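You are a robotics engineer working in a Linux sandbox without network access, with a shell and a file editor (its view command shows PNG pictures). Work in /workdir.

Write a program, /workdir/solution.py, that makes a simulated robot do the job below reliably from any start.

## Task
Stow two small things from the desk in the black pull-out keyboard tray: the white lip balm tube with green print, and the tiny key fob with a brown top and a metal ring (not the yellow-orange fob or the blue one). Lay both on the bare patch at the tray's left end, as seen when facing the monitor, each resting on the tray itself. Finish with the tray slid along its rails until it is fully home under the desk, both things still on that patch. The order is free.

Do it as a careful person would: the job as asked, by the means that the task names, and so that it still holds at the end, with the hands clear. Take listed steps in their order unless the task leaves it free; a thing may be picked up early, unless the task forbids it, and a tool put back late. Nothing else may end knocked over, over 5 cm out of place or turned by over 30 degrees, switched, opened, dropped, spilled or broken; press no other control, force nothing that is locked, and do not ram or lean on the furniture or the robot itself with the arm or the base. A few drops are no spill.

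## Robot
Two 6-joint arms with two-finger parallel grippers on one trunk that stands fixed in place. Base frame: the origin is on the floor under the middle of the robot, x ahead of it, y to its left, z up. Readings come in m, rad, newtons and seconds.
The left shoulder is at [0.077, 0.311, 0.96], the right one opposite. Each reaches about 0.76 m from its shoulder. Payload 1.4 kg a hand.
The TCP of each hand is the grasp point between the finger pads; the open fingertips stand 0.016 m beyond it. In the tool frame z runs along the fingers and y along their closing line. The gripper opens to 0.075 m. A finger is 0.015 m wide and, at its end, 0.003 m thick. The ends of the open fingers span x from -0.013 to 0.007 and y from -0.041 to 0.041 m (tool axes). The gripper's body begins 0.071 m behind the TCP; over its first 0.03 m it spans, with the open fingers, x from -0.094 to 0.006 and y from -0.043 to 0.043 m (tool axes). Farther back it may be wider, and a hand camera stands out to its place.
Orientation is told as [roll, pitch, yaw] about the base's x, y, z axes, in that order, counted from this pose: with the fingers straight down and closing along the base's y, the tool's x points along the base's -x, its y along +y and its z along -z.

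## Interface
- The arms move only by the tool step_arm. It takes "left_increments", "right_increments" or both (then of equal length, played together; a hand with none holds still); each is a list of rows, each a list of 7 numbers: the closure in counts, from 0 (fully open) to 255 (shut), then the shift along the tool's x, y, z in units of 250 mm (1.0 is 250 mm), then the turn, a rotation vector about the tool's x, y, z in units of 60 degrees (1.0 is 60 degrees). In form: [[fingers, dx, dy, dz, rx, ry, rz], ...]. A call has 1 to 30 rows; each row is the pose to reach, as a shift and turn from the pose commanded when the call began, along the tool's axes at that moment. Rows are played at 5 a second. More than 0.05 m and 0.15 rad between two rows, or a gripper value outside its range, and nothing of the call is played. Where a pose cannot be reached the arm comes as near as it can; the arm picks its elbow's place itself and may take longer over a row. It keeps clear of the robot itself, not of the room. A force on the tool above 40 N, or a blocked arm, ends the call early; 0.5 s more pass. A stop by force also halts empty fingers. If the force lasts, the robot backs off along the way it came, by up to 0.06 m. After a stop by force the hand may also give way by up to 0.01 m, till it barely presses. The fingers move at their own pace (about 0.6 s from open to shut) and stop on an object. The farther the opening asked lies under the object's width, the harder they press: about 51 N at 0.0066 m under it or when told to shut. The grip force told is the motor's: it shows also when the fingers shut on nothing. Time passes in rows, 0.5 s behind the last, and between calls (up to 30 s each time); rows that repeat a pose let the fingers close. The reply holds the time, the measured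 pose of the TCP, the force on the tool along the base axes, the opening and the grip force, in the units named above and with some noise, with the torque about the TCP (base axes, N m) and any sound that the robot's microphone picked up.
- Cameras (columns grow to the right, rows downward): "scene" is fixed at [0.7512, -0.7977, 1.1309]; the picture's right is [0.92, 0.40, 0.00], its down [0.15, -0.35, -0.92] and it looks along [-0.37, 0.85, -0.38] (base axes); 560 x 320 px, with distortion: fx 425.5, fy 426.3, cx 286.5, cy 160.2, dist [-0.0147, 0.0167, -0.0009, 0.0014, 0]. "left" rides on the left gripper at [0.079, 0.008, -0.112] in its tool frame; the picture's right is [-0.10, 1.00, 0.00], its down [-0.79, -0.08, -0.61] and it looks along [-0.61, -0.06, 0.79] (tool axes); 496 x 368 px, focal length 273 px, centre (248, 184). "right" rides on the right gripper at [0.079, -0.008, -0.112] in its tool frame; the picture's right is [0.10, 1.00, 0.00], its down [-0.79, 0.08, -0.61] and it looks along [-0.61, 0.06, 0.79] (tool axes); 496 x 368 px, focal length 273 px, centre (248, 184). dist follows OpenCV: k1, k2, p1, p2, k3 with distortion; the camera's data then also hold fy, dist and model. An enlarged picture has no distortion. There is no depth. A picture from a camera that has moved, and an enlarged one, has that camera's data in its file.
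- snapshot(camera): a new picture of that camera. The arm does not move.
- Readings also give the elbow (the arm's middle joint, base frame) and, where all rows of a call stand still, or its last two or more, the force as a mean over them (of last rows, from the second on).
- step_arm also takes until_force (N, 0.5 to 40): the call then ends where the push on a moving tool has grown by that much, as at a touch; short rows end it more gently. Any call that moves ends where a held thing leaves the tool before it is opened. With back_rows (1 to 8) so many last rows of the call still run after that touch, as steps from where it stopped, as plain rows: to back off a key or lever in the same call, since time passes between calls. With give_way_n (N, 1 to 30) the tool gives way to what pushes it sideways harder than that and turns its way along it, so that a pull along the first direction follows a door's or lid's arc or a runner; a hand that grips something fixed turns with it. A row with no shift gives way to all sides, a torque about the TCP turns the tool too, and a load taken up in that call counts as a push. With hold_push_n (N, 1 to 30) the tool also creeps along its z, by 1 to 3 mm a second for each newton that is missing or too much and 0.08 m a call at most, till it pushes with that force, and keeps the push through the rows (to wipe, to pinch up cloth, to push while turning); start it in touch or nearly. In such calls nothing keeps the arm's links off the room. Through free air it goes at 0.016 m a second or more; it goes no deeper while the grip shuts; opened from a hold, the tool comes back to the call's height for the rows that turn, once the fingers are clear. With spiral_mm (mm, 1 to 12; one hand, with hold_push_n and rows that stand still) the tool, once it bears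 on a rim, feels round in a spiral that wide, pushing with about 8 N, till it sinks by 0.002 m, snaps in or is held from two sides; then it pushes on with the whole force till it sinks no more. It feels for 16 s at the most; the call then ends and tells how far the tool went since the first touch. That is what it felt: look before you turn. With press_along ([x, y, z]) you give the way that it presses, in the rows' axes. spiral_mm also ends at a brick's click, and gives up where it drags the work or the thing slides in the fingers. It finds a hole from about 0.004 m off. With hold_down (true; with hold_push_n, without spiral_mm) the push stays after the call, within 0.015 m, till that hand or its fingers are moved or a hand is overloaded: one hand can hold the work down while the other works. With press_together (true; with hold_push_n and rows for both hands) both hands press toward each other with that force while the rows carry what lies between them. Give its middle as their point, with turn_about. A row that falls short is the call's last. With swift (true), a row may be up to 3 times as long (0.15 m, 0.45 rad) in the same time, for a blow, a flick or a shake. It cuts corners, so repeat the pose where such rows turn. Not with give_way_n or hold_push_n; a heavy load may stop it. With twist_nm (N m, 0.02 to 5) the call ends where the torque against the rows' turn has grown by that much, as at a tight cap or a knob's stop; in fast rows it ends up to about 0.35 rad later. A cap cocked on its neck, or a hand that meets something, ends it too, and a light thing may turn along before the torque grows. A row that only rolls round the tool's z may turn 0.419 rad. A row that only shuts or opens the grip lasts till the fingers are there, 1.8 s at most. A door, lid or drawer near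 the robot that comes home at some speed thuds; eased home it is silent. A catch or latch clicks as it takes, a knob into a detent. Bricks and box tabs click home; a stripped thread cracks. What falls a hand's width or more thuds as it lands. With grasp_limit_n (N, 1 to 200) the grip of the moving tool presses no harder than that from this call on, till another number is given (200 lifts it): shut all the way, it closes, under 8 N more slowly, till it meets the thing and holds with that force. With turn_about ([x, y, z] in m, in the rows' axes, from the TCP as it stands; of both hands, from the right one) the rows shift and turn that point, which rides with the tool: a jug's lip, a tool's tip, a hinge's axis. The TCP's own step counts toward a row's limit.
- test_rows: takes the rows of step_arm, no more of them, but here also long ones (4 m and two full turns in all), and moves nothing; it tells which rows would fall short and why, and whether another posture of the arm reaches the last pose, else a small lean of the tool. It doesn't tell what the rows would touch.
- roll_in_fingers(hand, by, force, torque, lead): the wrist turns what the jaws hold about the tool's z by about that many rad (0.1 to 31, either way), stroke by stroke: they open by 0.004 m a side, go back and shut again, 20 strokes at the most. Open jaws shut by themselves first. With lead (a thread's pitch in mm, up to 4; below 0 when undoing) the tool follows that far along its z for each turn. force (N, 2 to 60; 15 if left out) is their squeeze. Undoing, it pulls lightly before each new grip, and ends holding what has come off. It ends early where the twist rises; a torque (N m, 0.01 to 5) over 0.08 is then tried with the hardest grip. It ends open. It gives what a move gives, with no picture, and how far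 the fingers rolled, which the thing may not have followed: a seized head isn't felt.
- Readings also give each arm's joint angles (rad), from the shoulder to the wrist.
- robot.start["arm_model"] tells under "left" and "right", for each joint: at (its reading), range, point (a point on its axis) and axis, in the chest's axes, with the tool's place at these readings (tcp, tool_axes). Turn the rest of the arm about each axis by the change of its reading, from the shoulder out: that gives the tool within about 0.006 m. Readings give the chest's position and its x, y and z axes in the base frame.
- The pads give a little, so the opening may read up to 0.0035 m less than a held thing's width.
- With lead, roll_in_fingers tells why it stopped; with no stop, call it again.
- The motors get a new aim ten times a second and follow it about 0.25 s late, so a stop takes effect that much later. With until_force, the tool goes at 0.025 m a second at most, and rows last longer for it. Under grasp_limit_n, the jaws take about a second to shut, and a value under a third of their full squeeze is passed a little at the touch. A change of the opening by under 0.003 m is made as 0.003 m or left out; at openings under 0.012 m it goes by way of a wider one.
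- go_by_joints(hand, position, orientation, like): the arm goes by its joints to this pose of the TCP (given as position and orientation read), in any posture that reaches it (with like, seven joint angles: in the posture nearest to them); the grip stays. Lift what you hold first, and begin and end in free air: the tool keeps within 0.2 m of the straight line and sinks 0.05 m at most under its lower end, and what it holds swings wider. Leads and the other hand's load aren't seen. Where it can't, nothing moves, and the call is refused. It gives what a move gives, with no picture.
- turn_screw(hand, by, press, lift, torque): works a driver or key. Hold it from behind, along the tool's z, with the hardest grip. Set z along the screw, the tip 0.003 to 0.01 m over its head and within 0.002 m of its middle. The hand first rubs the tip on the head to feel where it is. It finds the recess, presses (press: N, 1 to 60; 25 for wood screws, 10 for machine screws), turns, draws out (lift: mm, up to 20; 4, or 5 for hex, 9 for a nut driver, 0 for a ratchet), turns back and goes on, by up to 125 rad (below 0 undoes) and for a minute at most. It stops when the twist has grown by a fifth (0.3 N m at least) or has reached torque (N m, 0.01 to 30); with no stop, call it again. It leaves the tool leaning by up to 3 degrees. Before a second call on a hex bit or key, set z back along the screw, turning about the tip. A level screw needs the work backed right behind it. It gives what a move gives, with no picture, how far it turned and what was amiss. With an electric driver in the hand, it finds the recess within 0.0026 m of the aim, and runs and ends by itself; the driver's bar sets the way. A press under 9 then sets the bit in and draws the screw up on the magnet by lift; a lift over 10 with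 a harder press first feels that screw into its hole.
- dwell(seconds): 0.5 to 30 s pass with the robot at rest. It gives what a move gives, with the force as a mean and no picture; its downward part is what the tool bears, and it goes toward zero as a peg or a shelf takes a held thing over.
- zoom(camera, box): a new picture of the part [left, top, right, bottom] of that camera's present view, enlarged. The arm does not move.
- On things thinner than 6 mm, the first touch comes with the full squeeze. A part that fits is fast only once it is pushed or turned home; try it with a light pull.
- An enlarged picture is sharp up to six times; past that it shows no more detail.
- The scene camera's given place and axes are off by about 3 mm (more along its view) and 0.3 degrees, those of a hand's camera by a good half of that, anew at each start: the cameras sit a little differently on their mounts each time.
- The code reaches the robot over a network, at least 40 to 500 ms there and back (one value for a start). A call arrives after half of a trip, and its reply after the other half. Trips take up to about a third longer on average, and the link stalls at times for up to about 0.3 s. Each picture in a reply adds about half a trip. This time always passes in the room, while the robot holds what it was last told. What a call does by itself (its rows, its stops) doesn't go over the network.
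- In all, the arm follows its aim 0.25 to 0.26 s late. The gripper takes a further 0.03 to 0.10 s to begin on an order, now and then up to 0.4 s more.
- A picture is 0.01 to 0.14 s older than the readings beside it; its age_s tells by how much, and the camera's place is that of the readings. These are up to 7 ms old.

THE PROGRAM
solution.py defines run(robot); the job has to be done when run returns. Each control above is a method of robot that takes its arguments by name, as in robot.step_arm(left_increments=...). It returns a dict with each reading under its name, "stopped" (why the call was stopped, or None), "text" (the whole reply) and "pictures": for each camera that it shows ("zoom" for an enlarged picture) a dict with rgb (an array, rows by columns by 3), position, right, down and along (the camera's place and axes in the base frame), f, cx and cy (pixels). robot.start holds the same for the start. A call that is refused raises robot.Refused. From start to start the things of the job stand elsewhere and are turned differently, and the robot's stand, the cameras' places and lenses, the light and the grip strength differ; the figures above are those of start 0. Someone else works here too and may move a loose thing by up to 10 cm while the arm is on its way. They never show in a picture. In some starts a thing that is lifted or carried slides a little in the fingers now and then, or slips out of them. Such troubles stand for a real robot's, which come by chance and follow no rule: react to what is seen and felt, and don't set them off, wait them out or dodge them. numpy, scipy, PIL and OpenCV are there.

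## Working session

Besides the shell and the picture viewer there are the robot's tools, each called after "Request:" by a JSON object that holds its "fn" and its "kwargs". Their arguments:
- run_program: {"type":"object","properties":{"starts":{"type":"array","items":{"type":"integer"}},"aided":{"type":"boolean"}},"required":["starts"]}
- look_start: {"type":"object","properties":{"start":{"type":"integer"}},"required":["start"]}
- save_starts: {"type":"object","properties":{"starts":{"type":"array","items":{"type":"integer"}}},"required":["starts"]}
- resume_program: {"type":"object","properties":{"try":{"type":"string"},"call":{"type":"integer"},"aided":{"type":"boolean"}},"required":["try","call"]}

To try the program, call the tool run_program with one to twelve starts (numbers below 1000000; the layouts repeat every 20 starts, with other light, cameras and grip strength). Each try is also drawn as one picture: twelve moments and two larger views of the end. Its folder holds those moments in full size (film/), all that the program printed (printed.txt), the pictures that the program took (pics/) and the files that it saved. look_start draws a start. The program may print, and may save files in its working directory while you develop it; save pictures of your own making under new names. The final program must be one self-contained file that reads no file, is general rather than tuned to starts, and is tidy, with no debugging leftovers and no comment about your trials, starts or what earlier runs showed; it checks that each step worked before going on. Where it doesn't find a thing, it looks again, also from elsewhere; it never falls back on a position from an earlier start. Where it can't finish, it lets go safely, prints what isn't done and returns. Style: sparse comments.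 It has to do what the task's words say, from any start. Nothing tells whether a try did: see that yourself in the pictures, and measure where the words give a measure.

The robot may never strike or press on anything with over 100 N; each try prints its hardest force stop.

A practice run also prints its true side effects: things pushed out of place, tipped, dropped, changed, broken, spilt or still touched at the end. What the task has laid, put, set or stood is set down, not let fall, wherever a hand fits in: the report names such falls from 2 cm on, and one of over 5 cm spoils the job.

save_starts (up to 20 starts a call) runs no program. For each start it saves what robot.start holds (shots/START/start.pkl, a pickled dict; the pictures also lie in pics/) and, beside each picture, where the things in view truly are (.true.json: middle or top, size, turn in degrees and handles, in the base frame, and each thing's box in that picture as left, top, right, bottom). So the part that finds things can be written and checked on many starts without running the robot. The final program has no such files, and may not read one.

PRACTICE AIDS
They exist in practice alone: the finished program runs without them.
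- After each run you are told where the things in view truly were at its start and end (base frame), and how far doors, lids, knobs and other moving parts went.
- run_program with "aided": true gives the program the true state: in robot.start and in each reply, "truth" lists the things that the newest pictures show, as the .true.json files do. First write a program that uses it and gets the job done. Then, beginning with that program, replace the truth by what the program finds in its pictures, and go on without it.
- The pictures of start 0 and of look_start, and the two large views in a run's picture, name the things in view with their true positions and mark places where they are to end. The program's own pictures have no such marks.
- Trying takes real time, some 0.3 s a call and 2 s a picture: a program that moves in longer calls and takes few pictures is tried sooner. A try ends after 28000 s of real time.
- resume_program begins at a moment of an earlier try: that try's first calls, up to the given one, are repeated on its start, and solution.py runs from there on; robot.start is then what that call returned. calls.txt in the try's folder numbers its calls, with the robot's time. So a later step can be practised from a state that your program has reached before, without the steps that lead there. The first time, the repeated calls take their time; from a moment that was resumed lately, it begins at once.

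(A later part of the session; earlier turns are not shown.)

Request:
{"fn": "run_program", "kwargs": {"starts": [1,2,5,11,16,19], "aided": true}}

```text
start 1: the program ran to its end; ended at 311 s after 204 calls; force stops 0; side effects: none; picture: runs/009_start1/film.png
truly, at the start (base frame, m): lip balm middle [0.467, 0.169, 0.715], turned -45.0 degrees; keyboard tray top [0.487, -0.048, 0.568], turned -45.0 degrees; brown key fob middle [0.418, 0.339, 0.712], turned -71.0 degrees; keyboard tray middle [0.714, -0.213, 0.558], slid to 0.24 (shut 0.0, open 0.24); lip balm cap middle [0.448, 0.15, 0.715], turned -45.0 degrees; brown key fob's button middle [0.432, 0.331, 0.72], slid to -0.0 (shut 0.0, open 0.004); white remote's on button middle [0.609, 0.248, 0.723], slid to -0.0 (shut 0.0, open 0.001); left clamp knob middle [0.513, 0.091, 0.637], turned to 0.0 degrees (shut 0.0, open 90.0); white remote control middle [0.659, 0.232, 0.715], turned 72.0 degrees; left ctrl key middle [0.497, -0.146, 0.593], slid to -0.0 (shut 0.0, open 0.004); left shift key middle [0.517, -0.14, 0.594], slid to -0.0 (shut 0.0, open 0.004); caps lock key middle [0.527, -0.123, 0.595], slid to -0.0 (shut 0.0, open 0.004); microphone boom middle [0.542, 0.527, 1.003], turned to -0.0 degrees (shut 0.0, open 35.0); system key middle [0.514, -0.163, 0.593], slid to -0.0 (shut 0.0, open 0.004); Tab key middle [0.539, -0.108, 0.597], slid to -0.0 (shut 0.0, open 0.004); tick key middle [0.549, -0.091, 0.598], slid to -0.0 (shut 0.0, open 0.004)
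truly, at the end (base frame, m): lip balm middle [0.448, -0.058, 0.576], turned 133.0 degrees; keyboard tray top [0.487, -0.047, 0.568], turned -45.0 degrees; brown key fob middle [0.515, -0.046, 0.573], turned -131.0 degrees; keyboard tray middle [0.714, -0.213, 0.558], slid to 0.239 (shut 0.0, open 0.24); lip balm cap middle [0.429, -0.076, 0.576], turned 133.0 degrees; left ctrl key middle [0.497, -0.146, 0.593], slid to -0.0 (shut 0.0, open 0.004); system key middle [0.514, -0.163, 0.593], slid to -0.0 (shut 0.0, open 0.004); left shift key middle [0.517, -0.14, 0.594], slid to -0.0 (shut 0.0, open 0.004); left Alt key middle [0.531, -0.18, 0.593], slid to -0.0 (shut 0.0, open 0.004); caps lock key middle [0.527, -0.123, 0.595], slid to -0.0 (shut 0.0, open 0.004); Z key middle [0.539, -0.162, 0.594], slid to -0.0 (shut 0.0, open 0.004); A key middle [0.546, -0.141, 0.595], slid to -0.0 (shut 0.0, open 0.004); X key middle [0.552, -0.175, 0.594], slid to -0.0 (shut 0.0, open 0.004); Tab key middle [0.539, -0.108, 0.597], slid to -0.0 (shut 0.0, open 0.004); brown key fob's button middle [0.515, -0.062, 0.581], slid to -0.0 (shut 0.0, open 0.004); S key middle [0.559, -0.155, 0.595], slid to -0.0 (shut 0.0, open 0.004)
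truly, parts that move: keyboard tray slides from 0 (shut) to 240 (open) mm: 240 at the start, 239 to 240 on the way, 239 at the end; brown key fob's button slides from 0 (shut) to 4 (open) mm: -0 at the start, -0 to -0 on the way, -0 at the end; white remote's on button slides from 0 (shut) to 1 (open) mm: -0 at the start, -0 to -0 on the way, -0 at the end; left clamp knob turns from 0 (shut) to 90 (open) degrees: 0 at the start, 0 to 0 on the way, 0 at the end; left ctrl key slides from 0 (shut) to 4 (open) mm: -0 at the start, -0 to -0 on the way, -0 at the end; left shift key slides from 0 (shut) to 4 (open) mm: -0 at the start, -0 to -0 on the way, -0 at the end; caps lock key slides from 0 (shut) to 4 (open) mm: -0 at the start, -0 to -0 on the way, -0 at the end; microphone boom turns from 0 (shut) to 35 (open) degrees: -0 at the start, -0 to -0 on the way, -0 at the end
[140 t186.9] push(<function Job.plan_push.<locals>.<lambda> at 0x7fbe74113d80>, 0.5623739417795707) -> False
[161 t226.4] push(<function Job.plan_push.<locals>.<lambda> at 0x7fbe74113d80>, 0.5623739417795707) -> False
[181 t265.7] push(<function Job.plan_push.<locals>.<lambda> at 0x7fbe74113d80>, 0.5623739417795707) -> False
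[202 t305.8] push(<function Job.plan_push.<locals>.<lambda> at 0x7fbe74113d80>, 0.5623739417795707) -> False
Not done (the tray didn't slide all the way): the tray isn't home.
true origin in final frame [-0.0058  0.0102  0.568 ]

start 2: the program ran to its end; ended at 278 s after 164 calls; force stops 0; side effects: none; picture: runs/009_start2/film.png
truly, at the start (base frame, m): lip balm middle [0.361, 0.134, 0.715], turned -45.0 degrees; keyboard tray top [0.381, -0.083, 0.568], turned -45.0 degrees; brown key fob middle [0.424, 0.23, 0.712], turned 76.0 degrees; keyboard tray middle [0.608, -0.249, 0.558], slid to 0.24 (shut 0.0, open 0.24); lip balm cap middle [0.342, 0.115, 0.715], turned -45.0 degrees; brown key fob's button middle [0.417, 0.244, 0.72], slid to -0.0 (shut 0.0, open 0.004); microphone boom swivel middle [0.408, 0.477, 0.977], turned to -0.0 degrees (shut 0.0, open 60.0); microphone boom wing knob middle [0.388, 0.497, 0.979], turned to 0.0 degrees (shut 0.0, open 90.0); white remote's on button middle [0.503, 0.213, 0.723], slid to -0.0 (shut 0.0, open 0.001); microphone boom middle [0.435, 0.492, 1.003], turned to -0.0 degrees (shut 0.0, open 35.0); white remote control middle [0.553, 0.197, 0.715], turned 72.0 degrees; left clamp knob middle [0.407, 0.056, 0.637], turned to 0.0 degrees (shut 0.0, open 90.0); left ctrl key middle [0.391, -0.182, 0.593], slid to -0.0 (shut 0.0, open 0.004); caps lock key middle [0.421, -0.158, 0.595], slid to -0.0 (shut 0.0, open 0.004); left shift key middle [0.411, -0.175, 0.594], slid to -0.0 (shut 0.0, open 0.004); Tab key middle [0.433, -0.143, 0.597], slid to -0.0 (shut 0.0, open 0.004)
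truly, at the end (base frame, m): lip balm middle [0.512, 0.077, 0.576], turned 136.0 degrees; brown key fob middle [0.566, 0.09, 0.573], turned 48.0 degrees; keyboard tray middle [0.777, -0.079, 0.558], slid to -0.0 (shut 0.0, open 0.24); space key middle [0.644, -0.096, 0.593], slid to -0.0 (shut 0.0, open 0.004); right Alt key middle [0.694, -0.147, 0.593], slid to -0.0 (shut 0.0, open 0.004); left Alt key middle [0.594, -0.046, 0.593], slid to -0.0 (shut 0.0, open 0.004); Fn key middle [0.711, -0.164, 0.593], slid to -0.0 (shut 0.0, open 0.004); B key middle [0.656, -0.081, 0.594], slid to -0.0 (shut 0.0, open 0.004); N key middle [0.669, -0.095, 0.594], slid to -0.0 (shut 0.0, open 0.004); V key middle [0.642, -0.068, 0.594], slid to -0.0 (shut 0.0, open 0.004); M key middle [0.682, -0.108, 0.594], slid to -0.0 (shut 0.0, open 0.004); system key middle [0.577, -0.029, 0.593], slid to -0.0 (shut 0.0, open 0.004); C key middle [0.629, -0.054, 0.594], slid to -0.0 (shut 0.0, open 0.004); comma key middle [0.696, -0.122, 0.594], slid to -0.0 (shut 0.0, open 0.004); menu key middle [0.727, -0.181, 0.593], slid to -0.0 (shut 0.0, open 0.004); X key middle [0.616, -0.041, 0.594], slid to -0.0 (shut 0.0, open 0.004)
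truly, parts that move: keyboard tray slides from 0 (shut) to 240 (open) mm: 240 at the start, -0 to 240 on the way, -0 at the end; brown key fob's button slides from 0 (shut) to 4 (open) mm: -0 at the start, -0 to -0 on the way, -0 at the end; microphone boom swivel turns from 0 (shut) to 60 (open) degrees: -0 at the start, -0 to -0 on the way, -0 at the end; microphone boom wing knob turns from 0 (shut) to 90 (open) degrees: 0 at the start, 0 to 0 on the way, 0 at the end; white remote's on button slides from 0 (shut) to 1 (open) mm: -0 at the start, -0 to -0 on the way, -0 at the end; microphone boom turns from 0 (shut) to 35 (open) degrees: -0 at the start, -0 to -0 on the way, -0 at the end; left clamp knob turns from 0 (shut) to 90 (open) degrees: 0 at the start, 0 to 0 on the way, 0 at the end; left ctrl key slides from 0 (shut) to 4 (open) mm: -0 at the start, -0 to -0 on the way, -0 at the end
[7 t18.4] spot(key fob, view) -> None |fob [-0.212   0.2646  0.72  ] yaw 31 tilt 3 |balm [-0.1733  0.1404  0.715 ] yaw 90 tilt 90
Done: the key fob and the lip balm lie on the patch, and the tray is home.
true origin in final frame [-0.0051  0.0088  0.568 ]

start 5: the program ran to its end; ended at 238 s after 152 calls; force stops 1, the hardest at 40 N; side effects: none; picture: runs/009_start5/film.png
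truly, at the start (base frame, m): lip balm middle [0.467, 0.099, 0.715], turned -45.0 degrees; keyboard tray top [0.487, -0.119, 0.568], turned -45.0 degrees; brown key fob middle [0.429, 0.144, 0.712], turned -171.0 degrees; keyboard tray middle [0.714, -0.284, 0.558], slid to 0.24 (shut 0.0, open 0.24); brown key fob's button middle [0.419, 0.132, 0.72], slid to -0.0 (shut 0.0, open 0.004); lip balm cap middle [0.448, 0.079, 0.715], turned -45.0 degrees; white remote's on button middle [0.609, 0.177, 0.723], slid to -0.0 (shut 0.0, open 0.001); white remote's cooler button middle [0.623, 0.163, 0.723], slid to -0.0 (shut 0.0, open 0.001); left clamp knob middle [0.513, 0.021, 0.637], turned to 0.0 degrees (shut 0.0, open 90.0); white remote's warmer button middle [0.629, 0.18, 0.723], slid to -0.0 (shut 0.0, open 0.001); white remote's mode button middle [0.643, 0.166, 0.723], slid to -0.0 (shut 0.0, open 0.001); white remote control middle [0.659, 0.161, 0.715], turned 72.0 degrees; left ctrl key middle [0.497, -0.217, 0.593], slid to -0.0 (shut 0.0, open 0.004); left shift key middle [0.517, -0.211, 0.594], slid to -0.0 (shut 0.0, open 0.004); caps lock key middle [0.527, -0.194, 0.595], slid to -0.0 (shut 0.0, open 0.004); Tab key middle [0.539, -0.179, 0.597], slid to -0.0 (shut 0.0, open 0.004)
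truly, at the end (base frame, m): lip balm middle [0.64, 0.037, 0.576], turned 140.0 degrees; keyboard tray top [0.656, 0.051, 0.568], turned -45.0 degrees; brown key fob middle [0.688, 0.061, 0.573], turned -134.0 degrees; keyboard tray middle [0.883, -0.114, 0.558], slid to -0.0 (shut 0.0, open 0.24); left clamp knob middle [0.513, 0.021, 0.637], turned to 0.0 degrees (shut 0.0, open 90.0); left ctrl key middle [0.666, -0.048, 0.593], slid to -0.0 (shut 0.0, open 0.004); system key middle [0.683, -0.064, 0.593], slid to -0.0 (shut 0.0, open 0.004); left Alt key middle [0.7, -0.081, 0.593], slid to -0.0 (shut 0.0, open 0.004); lip balm cap middle [0.623, 0.016, 0.576], turned 140.0 degrees; left shift key middle [0.687, -0.041, 0.594], slid to -0.0 (shut 0.0, open 0.004); Z key middle [0.708, -0.063, 0.594], slid to -0.0 (shut 0.0, open 0.004); X key middle [0.722, -0.076, 0.594], slid to -0.0 (shut 0.0, open 0.004); caps lock key middle [0.697, -0.024, 0.595], slid to -0.0 (shut 0.0, open 0.004); C key middle [0.735, -0.09, 0.594], slid to -0.0 (shut 0.0, open 0.004); A key middle [0.715, -0.043, 0.595], slid to -0.0 (shut 0.0, open 0.004); space key middle [0.75, -0.132, 0.593], slid to -0.0 (shut 0.0, open 0.004)
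truly, parts that move: keyboard tray slides from 0 (shut) to 240 (open) mm: 240 at the start, -0 to 240 on the way, -0 at the end; brown key fob's button slides from 0 (shut) to 4 (open) mm: -0 at the start, -0 to -0 on the way, -0 at the end; white remote's on button slides from 0 (shut) to 1 (open) mm: -0 at the start, -0 to -0 on the way, -0 at the end; white remote's cooler button slides from 0 (shut) to 1 (open) mm: -0 at the start, -0 to -0 on the way, -0 at the end; left clamp knob turns from 0 (shut) to 90 (open) degrees: 0 at the start, 0 to 0 on the way, 0 at the end; white remote's warmer button slides from 0 (shut) to 1 (open) mm: -0 at the start, -0 to -0 on the way, -0 at the end; white remote's mode button slides from 0 (shut) to 1 (open) mm: -0 at the start, -0 to -0 on the way, -0 at the end; left ctrl key slides from 0 (shut) to 4 (open) mm: -0 at the start, -0 to -0 on the way, -0 at the end
   !! 150 ['stopped in row 7 (right hand): the force on the tool passed its limit at 40 N (the readings are from after the stop); the commanded pose is now the measured one']
Done: the key fob and the lip balm lie on the patch, and the tray is home.
true origin in final frame [-0.0183  0.0254  0.568 ]

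start 11: the program ran to its end; ended at 413 s after 216 calls; force stops 0; side effects: none; picture: runs/009_start11/film.png
truly, at the start (base frame, m): lip balm middle [0.432, 0.205, 0.715], turned -45.0 degrees; keyboard tray top [0.451, -0.012, 0.568], turned -45.0 degrees; brown key fob middle [0.414, 0.402, 0.712], turned -111.0 degrees; keyboard tray middle [0.678, -0.178, 0.558], slid to 0.24 (shut 0.0, open 0.24); lip balm cap middle [0.413, 0.186, 0.715], turned -45.0 degrees; brown key fob's button middle [0.419, 0.387, 0.72], slid to -0.0 (shut 0.0, open 0.004); white remote's on button middle [0.573, 0.284, 0.723], slid to -0.0 (shut 0.0, open 0.001); white remote's cooler button middle [0.588, 0.27, 0.723], slid to -0.0 (shut 0.0, open 0.001); white remote's warmer button middle [0.593, 0.286, 0.723], slid to -0.0 (shut 0.0, open 0.001); left clamp knob middle [0.477, 0.127, 0.637], turned to 0.0 degrees (shut 0.0, open 90.0); microphone boom swivel middle [0.479, 0.548, 0.977], turned to -0.0 degrees (shut 0.0, open 60.0); microphone boom wing knob middle [0.458, 0.568, 0.979], turned to 0.0 degrees (shut 0.0, open 90.0); white remote control middle [0.624, 0.267, 0.715], turned 72.0 degrees; microphone boom middle [0.506, 0.563, 1.003], turned to -0.0 degrees (shut 0.0, open 35.0); microphone stand middle [0.501, 0.562, 0.834], turned -45.0 degrees; left speaker grille middle [0.697, 0.43, 0.849], turned -44.0 degrees
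truly, at the end (base frame, m): lip balm middle [0.408, -0.023, 0.576], turned -50.0 degrees; keyboard tray top [0.452, -0.012, 0.568], turned -45.0 degrees; brown key fob middle [0.487, -0.004, 0.573], turned -161.0 degrees; keyboard tray middle [0.679, -0.177, 0.558], slid to 0.2389 (shut 0.0, open 0.24); left ctrl key middle [0.462, -0.111, 0.593], slid to -0.0 (shut 0.0, open 0.004); system key middle [0.479, -0.127, 0.593], slid to -0.0 (shut 0.0, open 0.004); lip balm cap middle [0.387, -0.041, 0.576], turned -50.0 degrees; left Alt key middle [0.495, -0.144, 0.593], slid to -0.0 (shut 0.0, open 0.004); left shift key middle [0.482, -0.104, 0.594], slid to -0.0 (shut 0.0, open 0.004); Z key middle [0.504, -0.126, 0.594], slid to -0.0 (shut 0.0, open 0.004); X key middle [0.517, -0.139, 0.594], slid to -0.0 (shut 0.0, open 0.004); caps lock key middle [0.492, -0.087, 0.595], slid to -0.0 (shut 0.0, open 0.004); A key middle [0.511, -0.106, 0.595], slid to -0.0 (shut 0.0, open 0.004); C key middle [0.531, -0.153, 0.594], slid to -0.0 (shut 0.0, open 0.004); S key middle [0.524, -0.119, 0.595], slid to -0.0 (shut 0.0, open 0.004); Tab key middle [0.504, -0.072, 0.597], slid to -0.0 (shut 0.0, open 0.004)
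truly, parts that move: keyboard tray slides from 0 (shut) to 240 (open) mm: 240 at the start, 238.9 to 240 on the way, 238.9 at the end; brown key fob's button slides from 0 (shut) to 4 (open) mm: -0 at the start, -0 to -0 on the way, -0 at the end; white remote's on button slides from 0 (shut) to 1 (open) mm: -0 at the start, -0 to -0 on the way, -0 at the end; white remote's cooler button slides from 0 (shut) to 1 (open) mm: -0 at the start, -0 to -0 on the way, -0 at the end; white remote's warmer button slides from 0 (shut) to 1 (open) mm: -0 at the start, -0 to -0 on the way, -0 at the end; left clamp knob turns from 0 (shut) to 90 (open) degrees: 0 at the start, 0 to 0 on the way, 0 at the end; microphone boom swivel turns from 0 (shut) to 60 (open) degrees: -0 at the start, -0 to -0 on the way, -0 at the end; microphone boom wing knob turns from 0 (shut) to 90 (open) degrees: 0 at the start, 0 to 0 on the way, 0 at the end
[66 t108.2] straddle(lip balm, S(-0.1724 0.1409 94 lv0.7070 sc0.77 su1.00)) -> None |fob [0.0165 0.0274 0.581 ] yaw 154 tilt 3 |balm [-0.1744  0.1449  0.715 ] yaw 90 tilt 90
[66 t108.2] pick(lip balm) -> None cpu1.9
[154 t269.9] push(<function Job.plan_push.<locals>.<lambda> at 0x7fe42d9c31a0>, 0.5671736465956293) -> False
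[174 t315.7] push(<function Job.plan_push.<locals>.<lambda> at 0x7fe42d9c31a0>, 0.5671736465956293) -> False
[194 t361.4] push(<function Job.plan_push.<locals>.<lambda> at 0x7fe42d9c31a0>, 0.5671736465956293) -> False
[214 t407.3] push(<function Job.plan_push.<locals>.<lambda> at 0x7fe42d9c31a0>, 0.5671736465956293) -> False
Not done (the tray didn't slide all the way): the tray isn't home.
true origin in final frame [-0.0075  0.0119  0.568 ]

start 16: the program ran to its end; ended at 236 s after 149 calls; force stops 0; side effects: none; picture: runs/009_start16/film.png
truly, at the start (base frame, m): lip balm middle [0.467, 0.169, 0.715], turned -45.0 degrees; keyboard tray top [0.487, -0.048, 0.568], turned -45.0 degrees; brown key fob middle [0.411, 0.405, 0.712], turned -153.0 degrees; keyboard tray middle [0.714, -0.213, 0.558], slid to 0.24 (shut 0.0, open 0.24); lip balm cap middle [0.448, 0.15, 0.715], turned -45.0 degrees; brown key fob's button middle [0.405, 0.39, 0.72], slid to -0.0 (shut 0.0, open 0.004); microphone boom swivel middle [0.514, 0.512, 0.977], turned to -0.0 degrees (shut 0.0, open 60.0); microphone boom wing knob middle [0.494, 0.532, 0.979], turned to 0.0 degrees (shut 0.0, open 90.0); microphone boom middle [0.542, 0.527, 1.003], turned to -0.0 degrees (shut 0.0, open 35.0); left ctrl key middle [0.497, -0.146, 0.593], slid to -0.0 (shut 0.0, open 0.004); left clamp knob middle [0.513, 0.091, 0.637], turned to 0.0 degrees (shut 0.0, open 90.0); left shift key middle [0.517, -0.14, 0.594], slid to -0.0 (shut 0.0, open 0.004); caps lock key middle [0.527, -0.123, 0.595], slid to -0.0 (shut 0.0, open 0.004); system key middle [0.514, -0.163, 0.593], slid to -0.0 (shut 0.0, open 0.004); Tab key middle [0.539, -0.108, 0.597], slid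 to -0.0 (shut 0.0, open 0.004); tick key middle [0.549, -0.091, 0.598], slid to -0.0 (shut 0.0, open 0.004)
truly, at the end (base frame, m): lip balm middle [0.467, 0.169, 0.715], turned -45.0 degrees; keyboard tray top [0.487, -0.048, 0.568], turned -45.0 degrees; brown key fob middle [0.407, 0.423, 0.712], turned -111.0 degrees; keyboard tray middle [0.714, -0.213, 0.558], slid to 0.24 (shut 0.0, open 0.24); brown key fob's button middle [0.413, 0.408, 0.72], slid to -0.0 (shut 0.0, open 0.004); microphone stand middle [0.536, 0.527, 0.834], turned -45.0 degrees; lip balm cap middle [0.448, 0.15, 0.715], turned -45.0 degrees; microphone boom swivel middle [0.514, 0.512, 0.977], turned to -0.0 degrees (shut 0.0, open 60.0); microphone boom wing knob middle [0.494, 0.532, 0.979], turned to 0.0 degrees (shut 0.0, open 90.0); white remote's on button middle [0.609, 0.248, 0.723], slid to -0.0 (shut 0.0, open 0.001); white remote's warmer button middle [0.629, 0.251, 0.723], slid to -0.0 (shut 0.0, open 0.001); microphone boom middle [0.542, 0.527, 1.003], turned to -0.0 degrees (shut 0.0, open 35.0); white remote control middle [0.659, 0.232, 0.715], turned 72.0 degrees; left clamp knob middle [0.513, 0.091, 0.637], turned to 0.0 degrees (shut 0.0, open 90.0); left speaker grille middle [0.733, 0.394, 0.849], turned -44.0 degrees; left speaker middle [0.793, 0.457, 0.836], turned -44.0 degrees
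truly, parts that move: keyboard tray slides from 0 (shut) to 240 (open) mm: 240 at the start, 240 to 240 on the way, 240 at the end; brown key fob's button slides from 0 (shut) to 4 (open) mm: -0 at the start, -0 to -0 on the way, -0 at the end; microphone boom swivel turns from 0 (shut) to 60 (open) degrees: -0 at the start, -0 to -0 on the way, -0 at the end; microphone boom wing knob turns from 0 (shut) to 90 (open) degrees: 0 at the start, 0 to 0 on the way, 0 at the end; microphone boom turns from 0 (shut) to 35 (open) degrees: -0 at the start, -0 to -0 on the way, -0 at the end; left ctrl key slides from 0 (shut) to 4 (open) mm: -0 at the start, -0 to -0 on the way, -0 at the end; left clamp knob turns from 0 (shut) to 90 (open) degrees: 0 at the start, 0 to 0 on the way, 0 at the end; left shift key slides from 0 (shut) to 4 (open) mm: -0 at the start, -0 to -0 on the way, -0 at the end
[123 t185.5] pick(key fob) -> None
[128 t195.2] hover(key fob, S(-0.3674 0.2925 -154 lv0.7070 sc0.82 su0.20)) -> None
[128 t195.2] pick(key fob) -> None
[133 t204.8] hover(key fob, S(-0.3678 0.2930 -154 lv0.7070 sc0.82 su0.21)) -> None
[133 t204.8] pick(key fob) -> None
[138 t214.4] hover(key fob, S(-0.3676 0.2927 -154 lv0.7070 sc0.82 su0.22)) -> None
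[138 t214.4] pick(key fob) -> None
[143 t223.9] hover(key fob, S(-0.3674 0.2924 -154 lv0.7070 sc0.82 su0.23)) -> None
[143 t223.9] pick(key fob) -> None
[148 t233.8] hover(key fob, S(-0.3674 0.2923 -154 lv0.7070 sc0.82 su0.20)) -> None
[148 t233.8] pick(key fob) -> None
Not done (too many tries): the key fob isn't stowed, the lip balm isn't stowed, the tray isn't home.
true origin in final frame [-0.0219  0.0296  0.568 ]

start 19: the program ran to its end; ended at 256 s after 164 calls; force stops 0; side effects: none; picture: runs/009_start19/film.png
truly, at the start (base frame, m): lip balm middle [0.396, 0.099, 0.715], turned -45.0 degrees; keyboard tray top [0.416, -0.118, 0.568], turned -45.0 degrees; brown key fob middle [0.277, 0.255, 0.712], turned -51.0 degrees; keyboard tray middle [0.643, -0.284, 0.558], slid to 0.24 (shut 0.0, open 0.24); microphone boom wing knob middle [0.423, 0.462, 0.979], turned to 0.0 degrees (shut 0.0, open 90.0); microphone boom swivel middle [0.443, 0.441, 0.977], turned to -0.0 degrees (shut 0.0, open 60.0); microphone boom middle [0.471, 0.457, 1.003], turned to -0.0 degrees (shut 0.0, open 35.0); microphone lead loop middle [0.555, 0.6, 0.995]; microphone stand middle [0.465, 0.456, 0.834], turned -45.0 degrees; brown key fob's button middle [0.292, 0.253, 0.72], slid to -0.0 (shut 0.0, open 0.004); lip balm cap middle [0.378, 0.08, 0.715], turned -45.0 degrees; microphone middle [0.625, 0.598, 1.02], turned to -0.0 degrees (shut 0.0, open 30.0); pop filter middle [0.666, 0.554, 1.032], turned to 0.0 degrees (shut 0.0, open 45.0); left clamp knob middle [0.442, 0.021, 0.637], turned to 0.0 degrees (shut 0.0, open 90.0); left ctrl key middle [0.426, -0.217, 0.593], slid to -0.0 (shut 0.0, open 0.004); left speaker grille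 middle [0.662, 0.324, 0.849], turned -44.0 degrees
truly, at the end (base frame, m): lip balm middle [0.554, 0.039, 0.576], turned 142.0 degrees; keyboard tray top [0.586, 0.051, 0.568], turned -45.0 degrees; brown key fob middle [0.612, 0.045, 0.573], turned -148.0 degrees; keyboard tray middle [0.813, -0.114, 0.558], slid to -0.0 (shut 0.0, open 0.24); left Alt key middle [0.629, -0.081, 0.593], slid to -0.0 (shut 0.0, open 0.004); space key middle [0.679, -0.132, 0.593], slid to -0.0 (shut 0.0, open 0.004); system key middle [0.612, -0.064, 0.593], slid to -0.0 (shut 0.0, open 0.004); left ctrl key middle [0.596, -0.047, 0.593], slid to -0.0 (shut 0.0, open 0.004); C key middle [0.664, -0.09, 0.594], slid to -0.0 (shut 0.0, open 0.004); V key middle [0.678, -0.103, 0.594], slid to -0.0 (shut 0.0, open 0.004); X key middle [0.651, -0.076, 0.594], slid to -0.0 (shut 0.0, open 0.004); Z key middle [0.638, -0.063, 0.594], slid to -0.0 (shut 0.0, open 0.004); right Alt key middle [0.729, -0.182, 0.593], slid to -0.0 (shut 0.0, open 0.004); M key middle [0.718, -0.144, 0.594], slid to -0.0 (shut 0.0, open 0.004); left shift key middle [0.616, -0.041, 0.594], slid to -0.0 (shut 0.0, open 0.004); Fn key middle [0.746, -0.199, 0.593], slid to -0.0 (shut 0.0, open 0.004)
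truly, parts that move: keyboard tray slides from 0 (shut) to 240 (open) mm: 240 at the start, -0 to 240 on the way, -0 at the end; microphone boom wing knob turns from 0 (shut) to 90 (open) degrees: 0 at the start, 0 to 0 on the way, 0 at the end; microphone boom swivel turns from 0 (shut) to 60 (open) degrees: -0 at the start, -0 to -0 on the way, -0 at the end; microphone boom turns from 0 (shut) to 35 (open) degrees: -0 at the start, -0 to -0 on the way, -0 at the end; brown key fob's button slides from 0 (shut) to 4 (open) mm: -0 at the start, -0 to -0 on the way, -0 at the end; microphone turns from 0 (shut) to 30 (open) degrees: -0 at the start, -0 to -0 on the way, -0 at the end; pop filter turns from 0 (shut) to 45 (open) degrees: 0 at the start, 0 to 0 on the way, 0 at the end; left clamp knob turns from 0 (shut) to 90 (open) degrees: 0 at the start, 0 to 0 on the way, 0 at the end
[58 t85.7] spot(lip balm, view) -> None |fob [0.0205 0.0102 0.581 ] yaw 167 tilt 3 |balm [-0.1775  0.1435  0.715 ] yaw 91 tilt 90
[59 t85.7] spot(lip balm, view) -> None |fob [0.0134 0.0243 0.573 ] yaw 167 tilt 3 |balm [-0.1775  0.1435  0.715 ] yaw 91 tilt 90
[59 t85.7] hover(lip balm, S(-0.1623 0.1476 92 lv0.7070 sc0.97 su1.00)) -> None cpu1.8
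[59 t85.7] pick(lip balm) -> None cpu1.8
Done: the key fob and the lip balm lie on the patch, and the tray is home.
true origin in final frame [-0.0107  0.0103  0.568 ]
```

```bash
cd /workdir; for r in runs/009_start{1,11}; do echo $r; grep  "push\|!!\|feel\|touch_down" $r/trace.txt | cut -c1-130 | awk '/push \[/{f=1} f' | head -48; done
```

```text
runs/009_start1
  push [106] @[ 0.0281 -0.0977  0.6151](89,45,-0) d[-3. -0. -2.] F[0. 0. 4.] tray 0.24
  push [107] @[ 0.0248 -0.0956  0.6143](90,46,0) d[-3. -3. -3.] F[-0.  0.  2.] tray 0.24
  push [108] @[ 0.0238 -0.0982  0.6109](90,45,-0) d[-2. -0. -3.] F[1. 1. 3.] tray 0.24
  push [109] @[ 0.0228 -0.0989  0.6072](90,45,-0) d[-1.  1. -2.] F[ 0. -1.  6.] tray 0.24
  push [110] @[ 0.0232 -0.0993  0.604 ](90,45,-0) d[-1.  1. -2.] F[-0. -1.  3.] tray 0.24
  push [111] @[ 0.024  -0.0986  0.6019](90,45,-0) d[-2.  0. -3.] F[-0. -2.  4.] tray 0.24
  push [112] @[ 0.0236 -0.0981  0.5987](90,45,-0) d[-2. -0. -3.] F[ 1. -0.  4.] tray 0.24
  push [113] @[ 0.0236 -0.0983  0.5957](90,45,-0) d[-2. -0. -3.] F[-1. -1.  3.] tray 0.24
  push [114] @[ 0.0235 -0.0986  0.5922](90,45,-0) d[-2.  0. -2.] F[-1. -1.  2.] tray 0.24
  push [115] @[ 0.0233 -0.0984  0.5893](90,45,0) d[-1.  0. -2.] F[-0. -1.  2.] tray 0.24
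  push [116] @[ 0.0233 -0.0983  0.5864](90,45,0) d[-1. -0. -2.] F[ 1. -1.  3.] tray 0.24
  push [117] @[ 0.0232 -0.0984  0.5832](90,45,0) d[-1.  0. -2.] F[-1. -0.  3.] tray 0.24
  push [118] @[ 0.0234 -0.0981  0.5806](90,45,0) d[-1. -0. -3.] F[-0. -0.  4.] tray 0.24
  push [119] @[ 0.0233 -0.098   0.5804](90,45,0) d[-1. -0. -5.] F[-1. -3.  7.] tray 0.24
  push [120] @[ 0.0234 -0.0973  0.58  ](90,45,0) d[-2. -1. -8.] F[-0. -5.  9.] tray 0.24
  push [121] @[ 0.0235 -0.0963  0.58  ](91,46,0) d[ -2.  -2. -11.] F[-1. -6. 12.] tray 0.24
  push [122] @[ 0.0234 -0.0956  0.5804](91,46,0) d[-1. -3. -6.] F[ 1. -3.  7.] tray 0.24
[122 t154.3] touch_down(0.563) -> 0.5733739417795707 @[ 0.0234 -0.0956  0.5804](91,46,0) d[-1. -3. -6.] F[ 1. -3.  7.] w0.0 |fob [
  push [123] @[ 0.0219 -0.0995  0.6043](90,45,-0) d[-0.  1.  4.] F[ 0.  1. -3.] tray 0.24
[123 t155.7] feel_tray() -> 0.5623739417795707
  push [124] @[ 0.0212 -0.15    0.6046](90,48,0) d[-1. -3. -2.] F[-0.  2.  4.] tray 0.24
  push [125] @[ 0.0208 -0.1518  0.5648](90,48,0) d[-1. -1. -2.] F[-2.  1.  4.] tray 0.24
  push [126] @[ 0.0206 -0.1521  0.5628](90,48,0) d[-1. -2. -3.] F[0. 0. 3.] tray 0.24
  push [127] @[ 0.0205 -0.1478  0.5634](90,48,0) d[-1.  1. -1.] F[ 1. -0.  0.] tray 0.24
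  push [128] @[ 0.0187 -0.1423  0.5618](90,48,-0) d[1. 2. 0.] F[ 2. -1.  1.] tray 0.24
  push [129] @[ 0.0175 -0.1375  0.5614](90,48,-0) d[2. 4. 3.] F[-0. -2. -2.] tray 0.24
  push [130] @[ 0.0172 -0.1363  0.5601](89,47,-1) d[ 2. 10.  6.] F[-1. -3. -4.] tray 0.24
  push [131] @[ 0.0167 -0.1358  0.5598](89,45,-1) d[ 3. 17. 11.] F[ 0. -3. -3.] tray 0.24
  push [132] @[ 0.0167 -0.1352  0.5598](88,44,-1) d[ 3. 23. 15.] F[ 1. -5. -2.] tray 0.24
  push [133] @[ 0.0165 -0.1347  0.5605](88,43,-1) d[ 3. 30. 18.] F[ 2. -6. -1.] tray 0.2399
  push [134] @[ 0.0165 -0.1342  0.5607](87,41,-2) d[ 3. 36. 22.] F[ 2. -7. -1.] tray 0.2399
  push [135] @[ 0.0162 -0.1336  0.561 ](87,40,-1) d[ 3. 42. 26.] F[ 1. -7. -6.] tray 0.2399
  push [136] @[ 0.0158 -0.1334  0.5605](87,39,-1) d[ 3. 49. 30.] F[ 1. -9. -1.] tray 0.2399
  push [137] @[ 0.0159 -0.1328  0.5605](86,38,-1) d[ 3. 56. 35.] F[  1. -10.  -2.] tray 0.2399
  push [138] @[ 0.0158 -0.1324  0.5607](86,36,-1) d[ 3. 62. 39.] F[ 2. -9. -3.] tray 0.2398
  push [139] @[ 0.0157 -0.1322  0.561 ](86,35,-1) d[ 3. 69. 43.] F[  2. -10.  -0.] tray 0.2398
  push [140] @[ 0.0158 -0.1319  0.5614](85,34,-1) d[ 3. 76. 47.] F[  2. -10.  -2.] tray 0.2398
[140 t186.9] push(<function Job.plan_push.<locals>.<lambda> at 0x7fbe74113d80>, 0.5623739417795707) -> False
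  push [141] @[ 0.0212 -0.1738  0.5636](90,48,0) d[-1. -3. -2.] F[0. 2. 3.] tray 0.2397
  push [142] @[ 0.0212 -0.1743  0.5636](90,48,0) d[-1. -3. -1.] F[-1.  1.  1.] tray 0.2397
  push [143] @[ 0.0207 -0.1762  0.5629](90,48,0) d[-2. -3. -2.] F[-0.  1.  1.] tray 0.2397
  push [144] @[ 0.0199 -0.1718  0.5633](90,48,0) d[-1. -1. -1.] F[ 1. -1.  1.] tray 0.2397
  push [145] @[ 0.0187 -0.1666  0.5618](90,48,-0) d[0. 1. 0.] F[ 1. -1. -0.] tray 0.2397
  push [146] @[ 0.0172 -0.1622  0.5615](90,48,-0) d[2. 4. 2.] F[-0. -2. -1.] tray 0.2397
  push [147] @[ 0.0168 -0.1558  0.5627](90,48,-0) d[2. 4. 3.] F[-1. -1. -2.] tray 0.2397
  push [148] @[ 0.0172 -0.1486  0.5623](90,48,-0) d[2. 4. 3.] F[-0. -2. -2.] tray 0.2397
  push [149] @[ 0.0171 -0.1414  0.5622](90,48,-0) d[2. 4. 3.] F[ 0. -2. -2.] tray 0.2397
  push [150] @[ 0.0174 -0.1362  0.5619](90,47,-0) d[1. 6. 3.] F[-0. -3.  0.] tray 0.2397
runs/009_start11
  push [121] @[ 0.0261 -0.0983  0.6145](90,45,-0) d[-1.  0. -2.] F[-0. -1.  4.] tray 0.24
  push [122] @[ 0.026  -0.0991  0.6117](90,45,-0) d[-1.  1. -2.] F[-1. -1.  4.] tray 0.24
  push [123] @[ 0.0264 -0.0982  0.609 ](90,45,-0) d[-1.  0. -2.] F[ 0. -1.  3.] tray 0.24
  push [124] @[ 0.0261 -0.0983  0.6062](90,45,-0) d[-1.  0. -2.] F[-1. -0.  3.] tray 0.24
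  push [125] @[ 0.0259 -0.0988  0.6032](90,45,-0) d[-1.  1. -2.] F[ 0. -1.  4.] tray 0.24
  push [126] @[ 0.0259 -0.0986  0.6008](90,45,-0) d[-1.  1. -3.] F[-1. -1.  3.] tray 0.24
  push [127] @[ 0.0258 -0.0988  0.597 ](90,45,-0) d[-1.  1. -2.] F[-0. -0.  3.] tray 0.24
  push [128] @[ 0.0258 -0.0987  0.5942](90,45,-0) d[-1.  1. -2.] F[ 1. -2.  5.] tray 0.24
  push [129] @[ 0.0256 -0.0988  0.5918](90,45,-0) d[-1.  1. -3.] F[-0. -1.  5.] tray 0.24
  push [130] @[ 0.0267 -0.0993  0.5893](89,45,-0) d[-2.  1. -3.] F[-1.  0.  5.] tray 0.24
  push [131] @[ 0.0256 -0.0991  0.5863](90,45,-0) d[-1.  1. -3.] F[-1. -0.  4.] tray 0.24
  push [132] @[ 0.0263 -0.0984  0.5851](90,45,-0) d[-1.  0. -5.] F[-1. -1.  5.] tray 0.24
  push [133] @[ 0.0265 -0.0975  0.5846](90,45,0) d[-2. -1. -8.] F[-1. -3.  9.] tray 0.24
  push [134] @[ 0.0266 -0.0953  0.5848](90,46,0) d[ -2.  -3. -11.] F[-1. -3. 11.] tray 0.24
  push [135] @[ 0.0265 -0.095   0.5852](90,46,0) d[-1. -3. -6.] F[-1. -1.  6.] tray 0.24
[135 t228.0] touch_down(0.563) -> 0.5781736465956293 @[ 0.0265 -0.095   0.5852](90,46,0) d[-1. -3. -6.] F[-1. -1.  6.] w0.0003 |fo
  push [136] @[ 0.0252 -0.1     0.6111](90,45,-0) d[-0.  2.  2.] F[ 0.  1. -5.] tray 0.24
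[136 t229.7] feel_tray() -> 0.5671736465956293
  push [137] @[ 0.0418 -0.1509  0.6095](90,48,0) d[-2. -2. -2.] F[0. 1. 2.] tray 0.24
  push [138] @[ 0.0406 -0.1533  0.5689](90,47,-0) d[-1.  0. -2.] F[-1. -0.  4.] tray 0.24
  push [139] @[ 0.0409 -0.1462  0.5689](90,48,1) d[-1.  0. -3.] F[ 1. -1.  2.] tray 0.24
  push [140] @[ 0.0414 -0.1387  0.5681](91,48,1) d[-1. -0. -2.] F[ 1. -0.  0.] tray 0.24
  push [141] @[ 0.0396 -0.1348  0.5662](90,48,0) d[0. 3. 0.] F[-0. -1.  1.] tray 0.24
  push [142] @[ 0.0388 -0.13    0.5661](90,47,-0) d[1. 5. 3.] F[ 0. -2. -3.] tray 0.24
  push [143] @[ 0.0372 -0.127   0.5672](90,47,-0) d[3. 9. 4.] F[ 0. -3. -2.] tray 0.24
  push [144] @[ 0.037  -0.1263  0.5655](89,46,-1) d[ 3. 15.  7.] F[ 1. -3. -1.] tray 0.24
  push [145] @[ 0.0364 -0.1257  0.5646](88,44,-1) d[ 4. 22. 14.] F[ 0. -5. -1.] tray 0.24
  push [146] @[ 0.0364 -0.1254  0.5648](88,43,-1) d[ 4. 28. 18.] F[-0. -5. -0.] tray 0.2399
  push [147] @[ 0.0363 -0.1247  0.565 ](88,42,-1) d[ 4. 35. 22.] F[ 1. -7. -2.] tray 0.2399
  push [148] @[ 0.0361 -0.1239  0.5651](87,41,-1) d[ 4. 41. 26.] F[ 1. -6. -3.] tray 0.2399
  push [149] @[ 0.036  -0.1237  0.5655](87,39,-1) d[ 4. 48. 29.] F[ 2. -6. -3.] tray 0.2399
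  push [150] @[ 0.0354 -0.1232  0.5651](87,38,-1) d[ 5. 54. 34.] F[ 1. -8. -4.] tray 0.2399
  push [151] @[ 0.0353 -0.1227  0.5651](86,37,-2) d[ 5. 61. 39.] F[ 2. -9. -4.] tray 0.2398
  push [152] @[ 0.0351 -0.122   0.5654](86,36,-1) d[ 5. 67. 43.] F[ 2. -8. -5.] tray 0.2398
  push [153] @[ 0.0351 -0.1217  0.5653](86,35,-2) d[ 5. 74. 46.] F[  3. -10.  -4.] tray 0.2398
  push [154] @[ 0.0351 -0.1216  0.5659](86,33,-1) d[ 5. 81. 50.] F[ 3. -9. -7.] tray 0.2397
[154 t269.9] push(<function Job.plan_push.<locals>.<lambda> at 0x7fe42d9c31a0>, 0.5671736465956293) -> False
  push [155] @[ 0.0423 -0.1637  0.5674](90,48,0) d[-2. -3. -2.] F[-0.  2.  2.] tray 0.2397
  push [156] @[ 0.0415 -0.1653  0.5672](90,48,0) d[-1. -1.  0.] F[-1.  1. -0.] tray 0.2397
  push [157] @[ 0.0412 -0.1599  0.5673](90,48,0) d[-1.  0. -0.] F[ 1. -0. -0.] tray 0.2397
  push [158] @[ 0.038  -0.1569  0.5659](90,48,-0) d[2. 4. 1.] F[ 1. -1. -1.] tray 0.2397
  push [159] @[ 0.0385 -0.1501  0.5682](90,48,-0) d[2. 4. 3.] F[ 0. -1. -2.] tray 0.2397
  push [160] @[ 0.0379 -0.1439  0.5672](90,48,-0) d[2. 5. 2.] F[-0. -2. -3.] tray 0.2397
  push [161] @[ 0.0386 -0.1362  0.5677](90,48,-0) d[1. 5. 3.] F[-1. -1. -2.] tray 0.2397
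  push [162] @[ 0.0391 -0.1276  0.5681](90,48,-0) d[1. 3. 2.] F[ 1. -2. -2.] tray 0.2397
  push [163] @[ 0.0391 -0.1265  0.5648](90,47,-0) d[1. 9. 4.] F[ 0. -4.  1.] tray 0.2397
  push [164] @[ 0.0386 -0.1262  0.5643](89,46,-1) d[ 1. 16. 10.] F[ 0. -4. -2.] tray 0.2397
  push [165] @[ 0.0382 -0.1255  0.5651](89,45,-1) d[ 2. 22. 14.] F[ 1. -3. -4.] tray 0.2397
```

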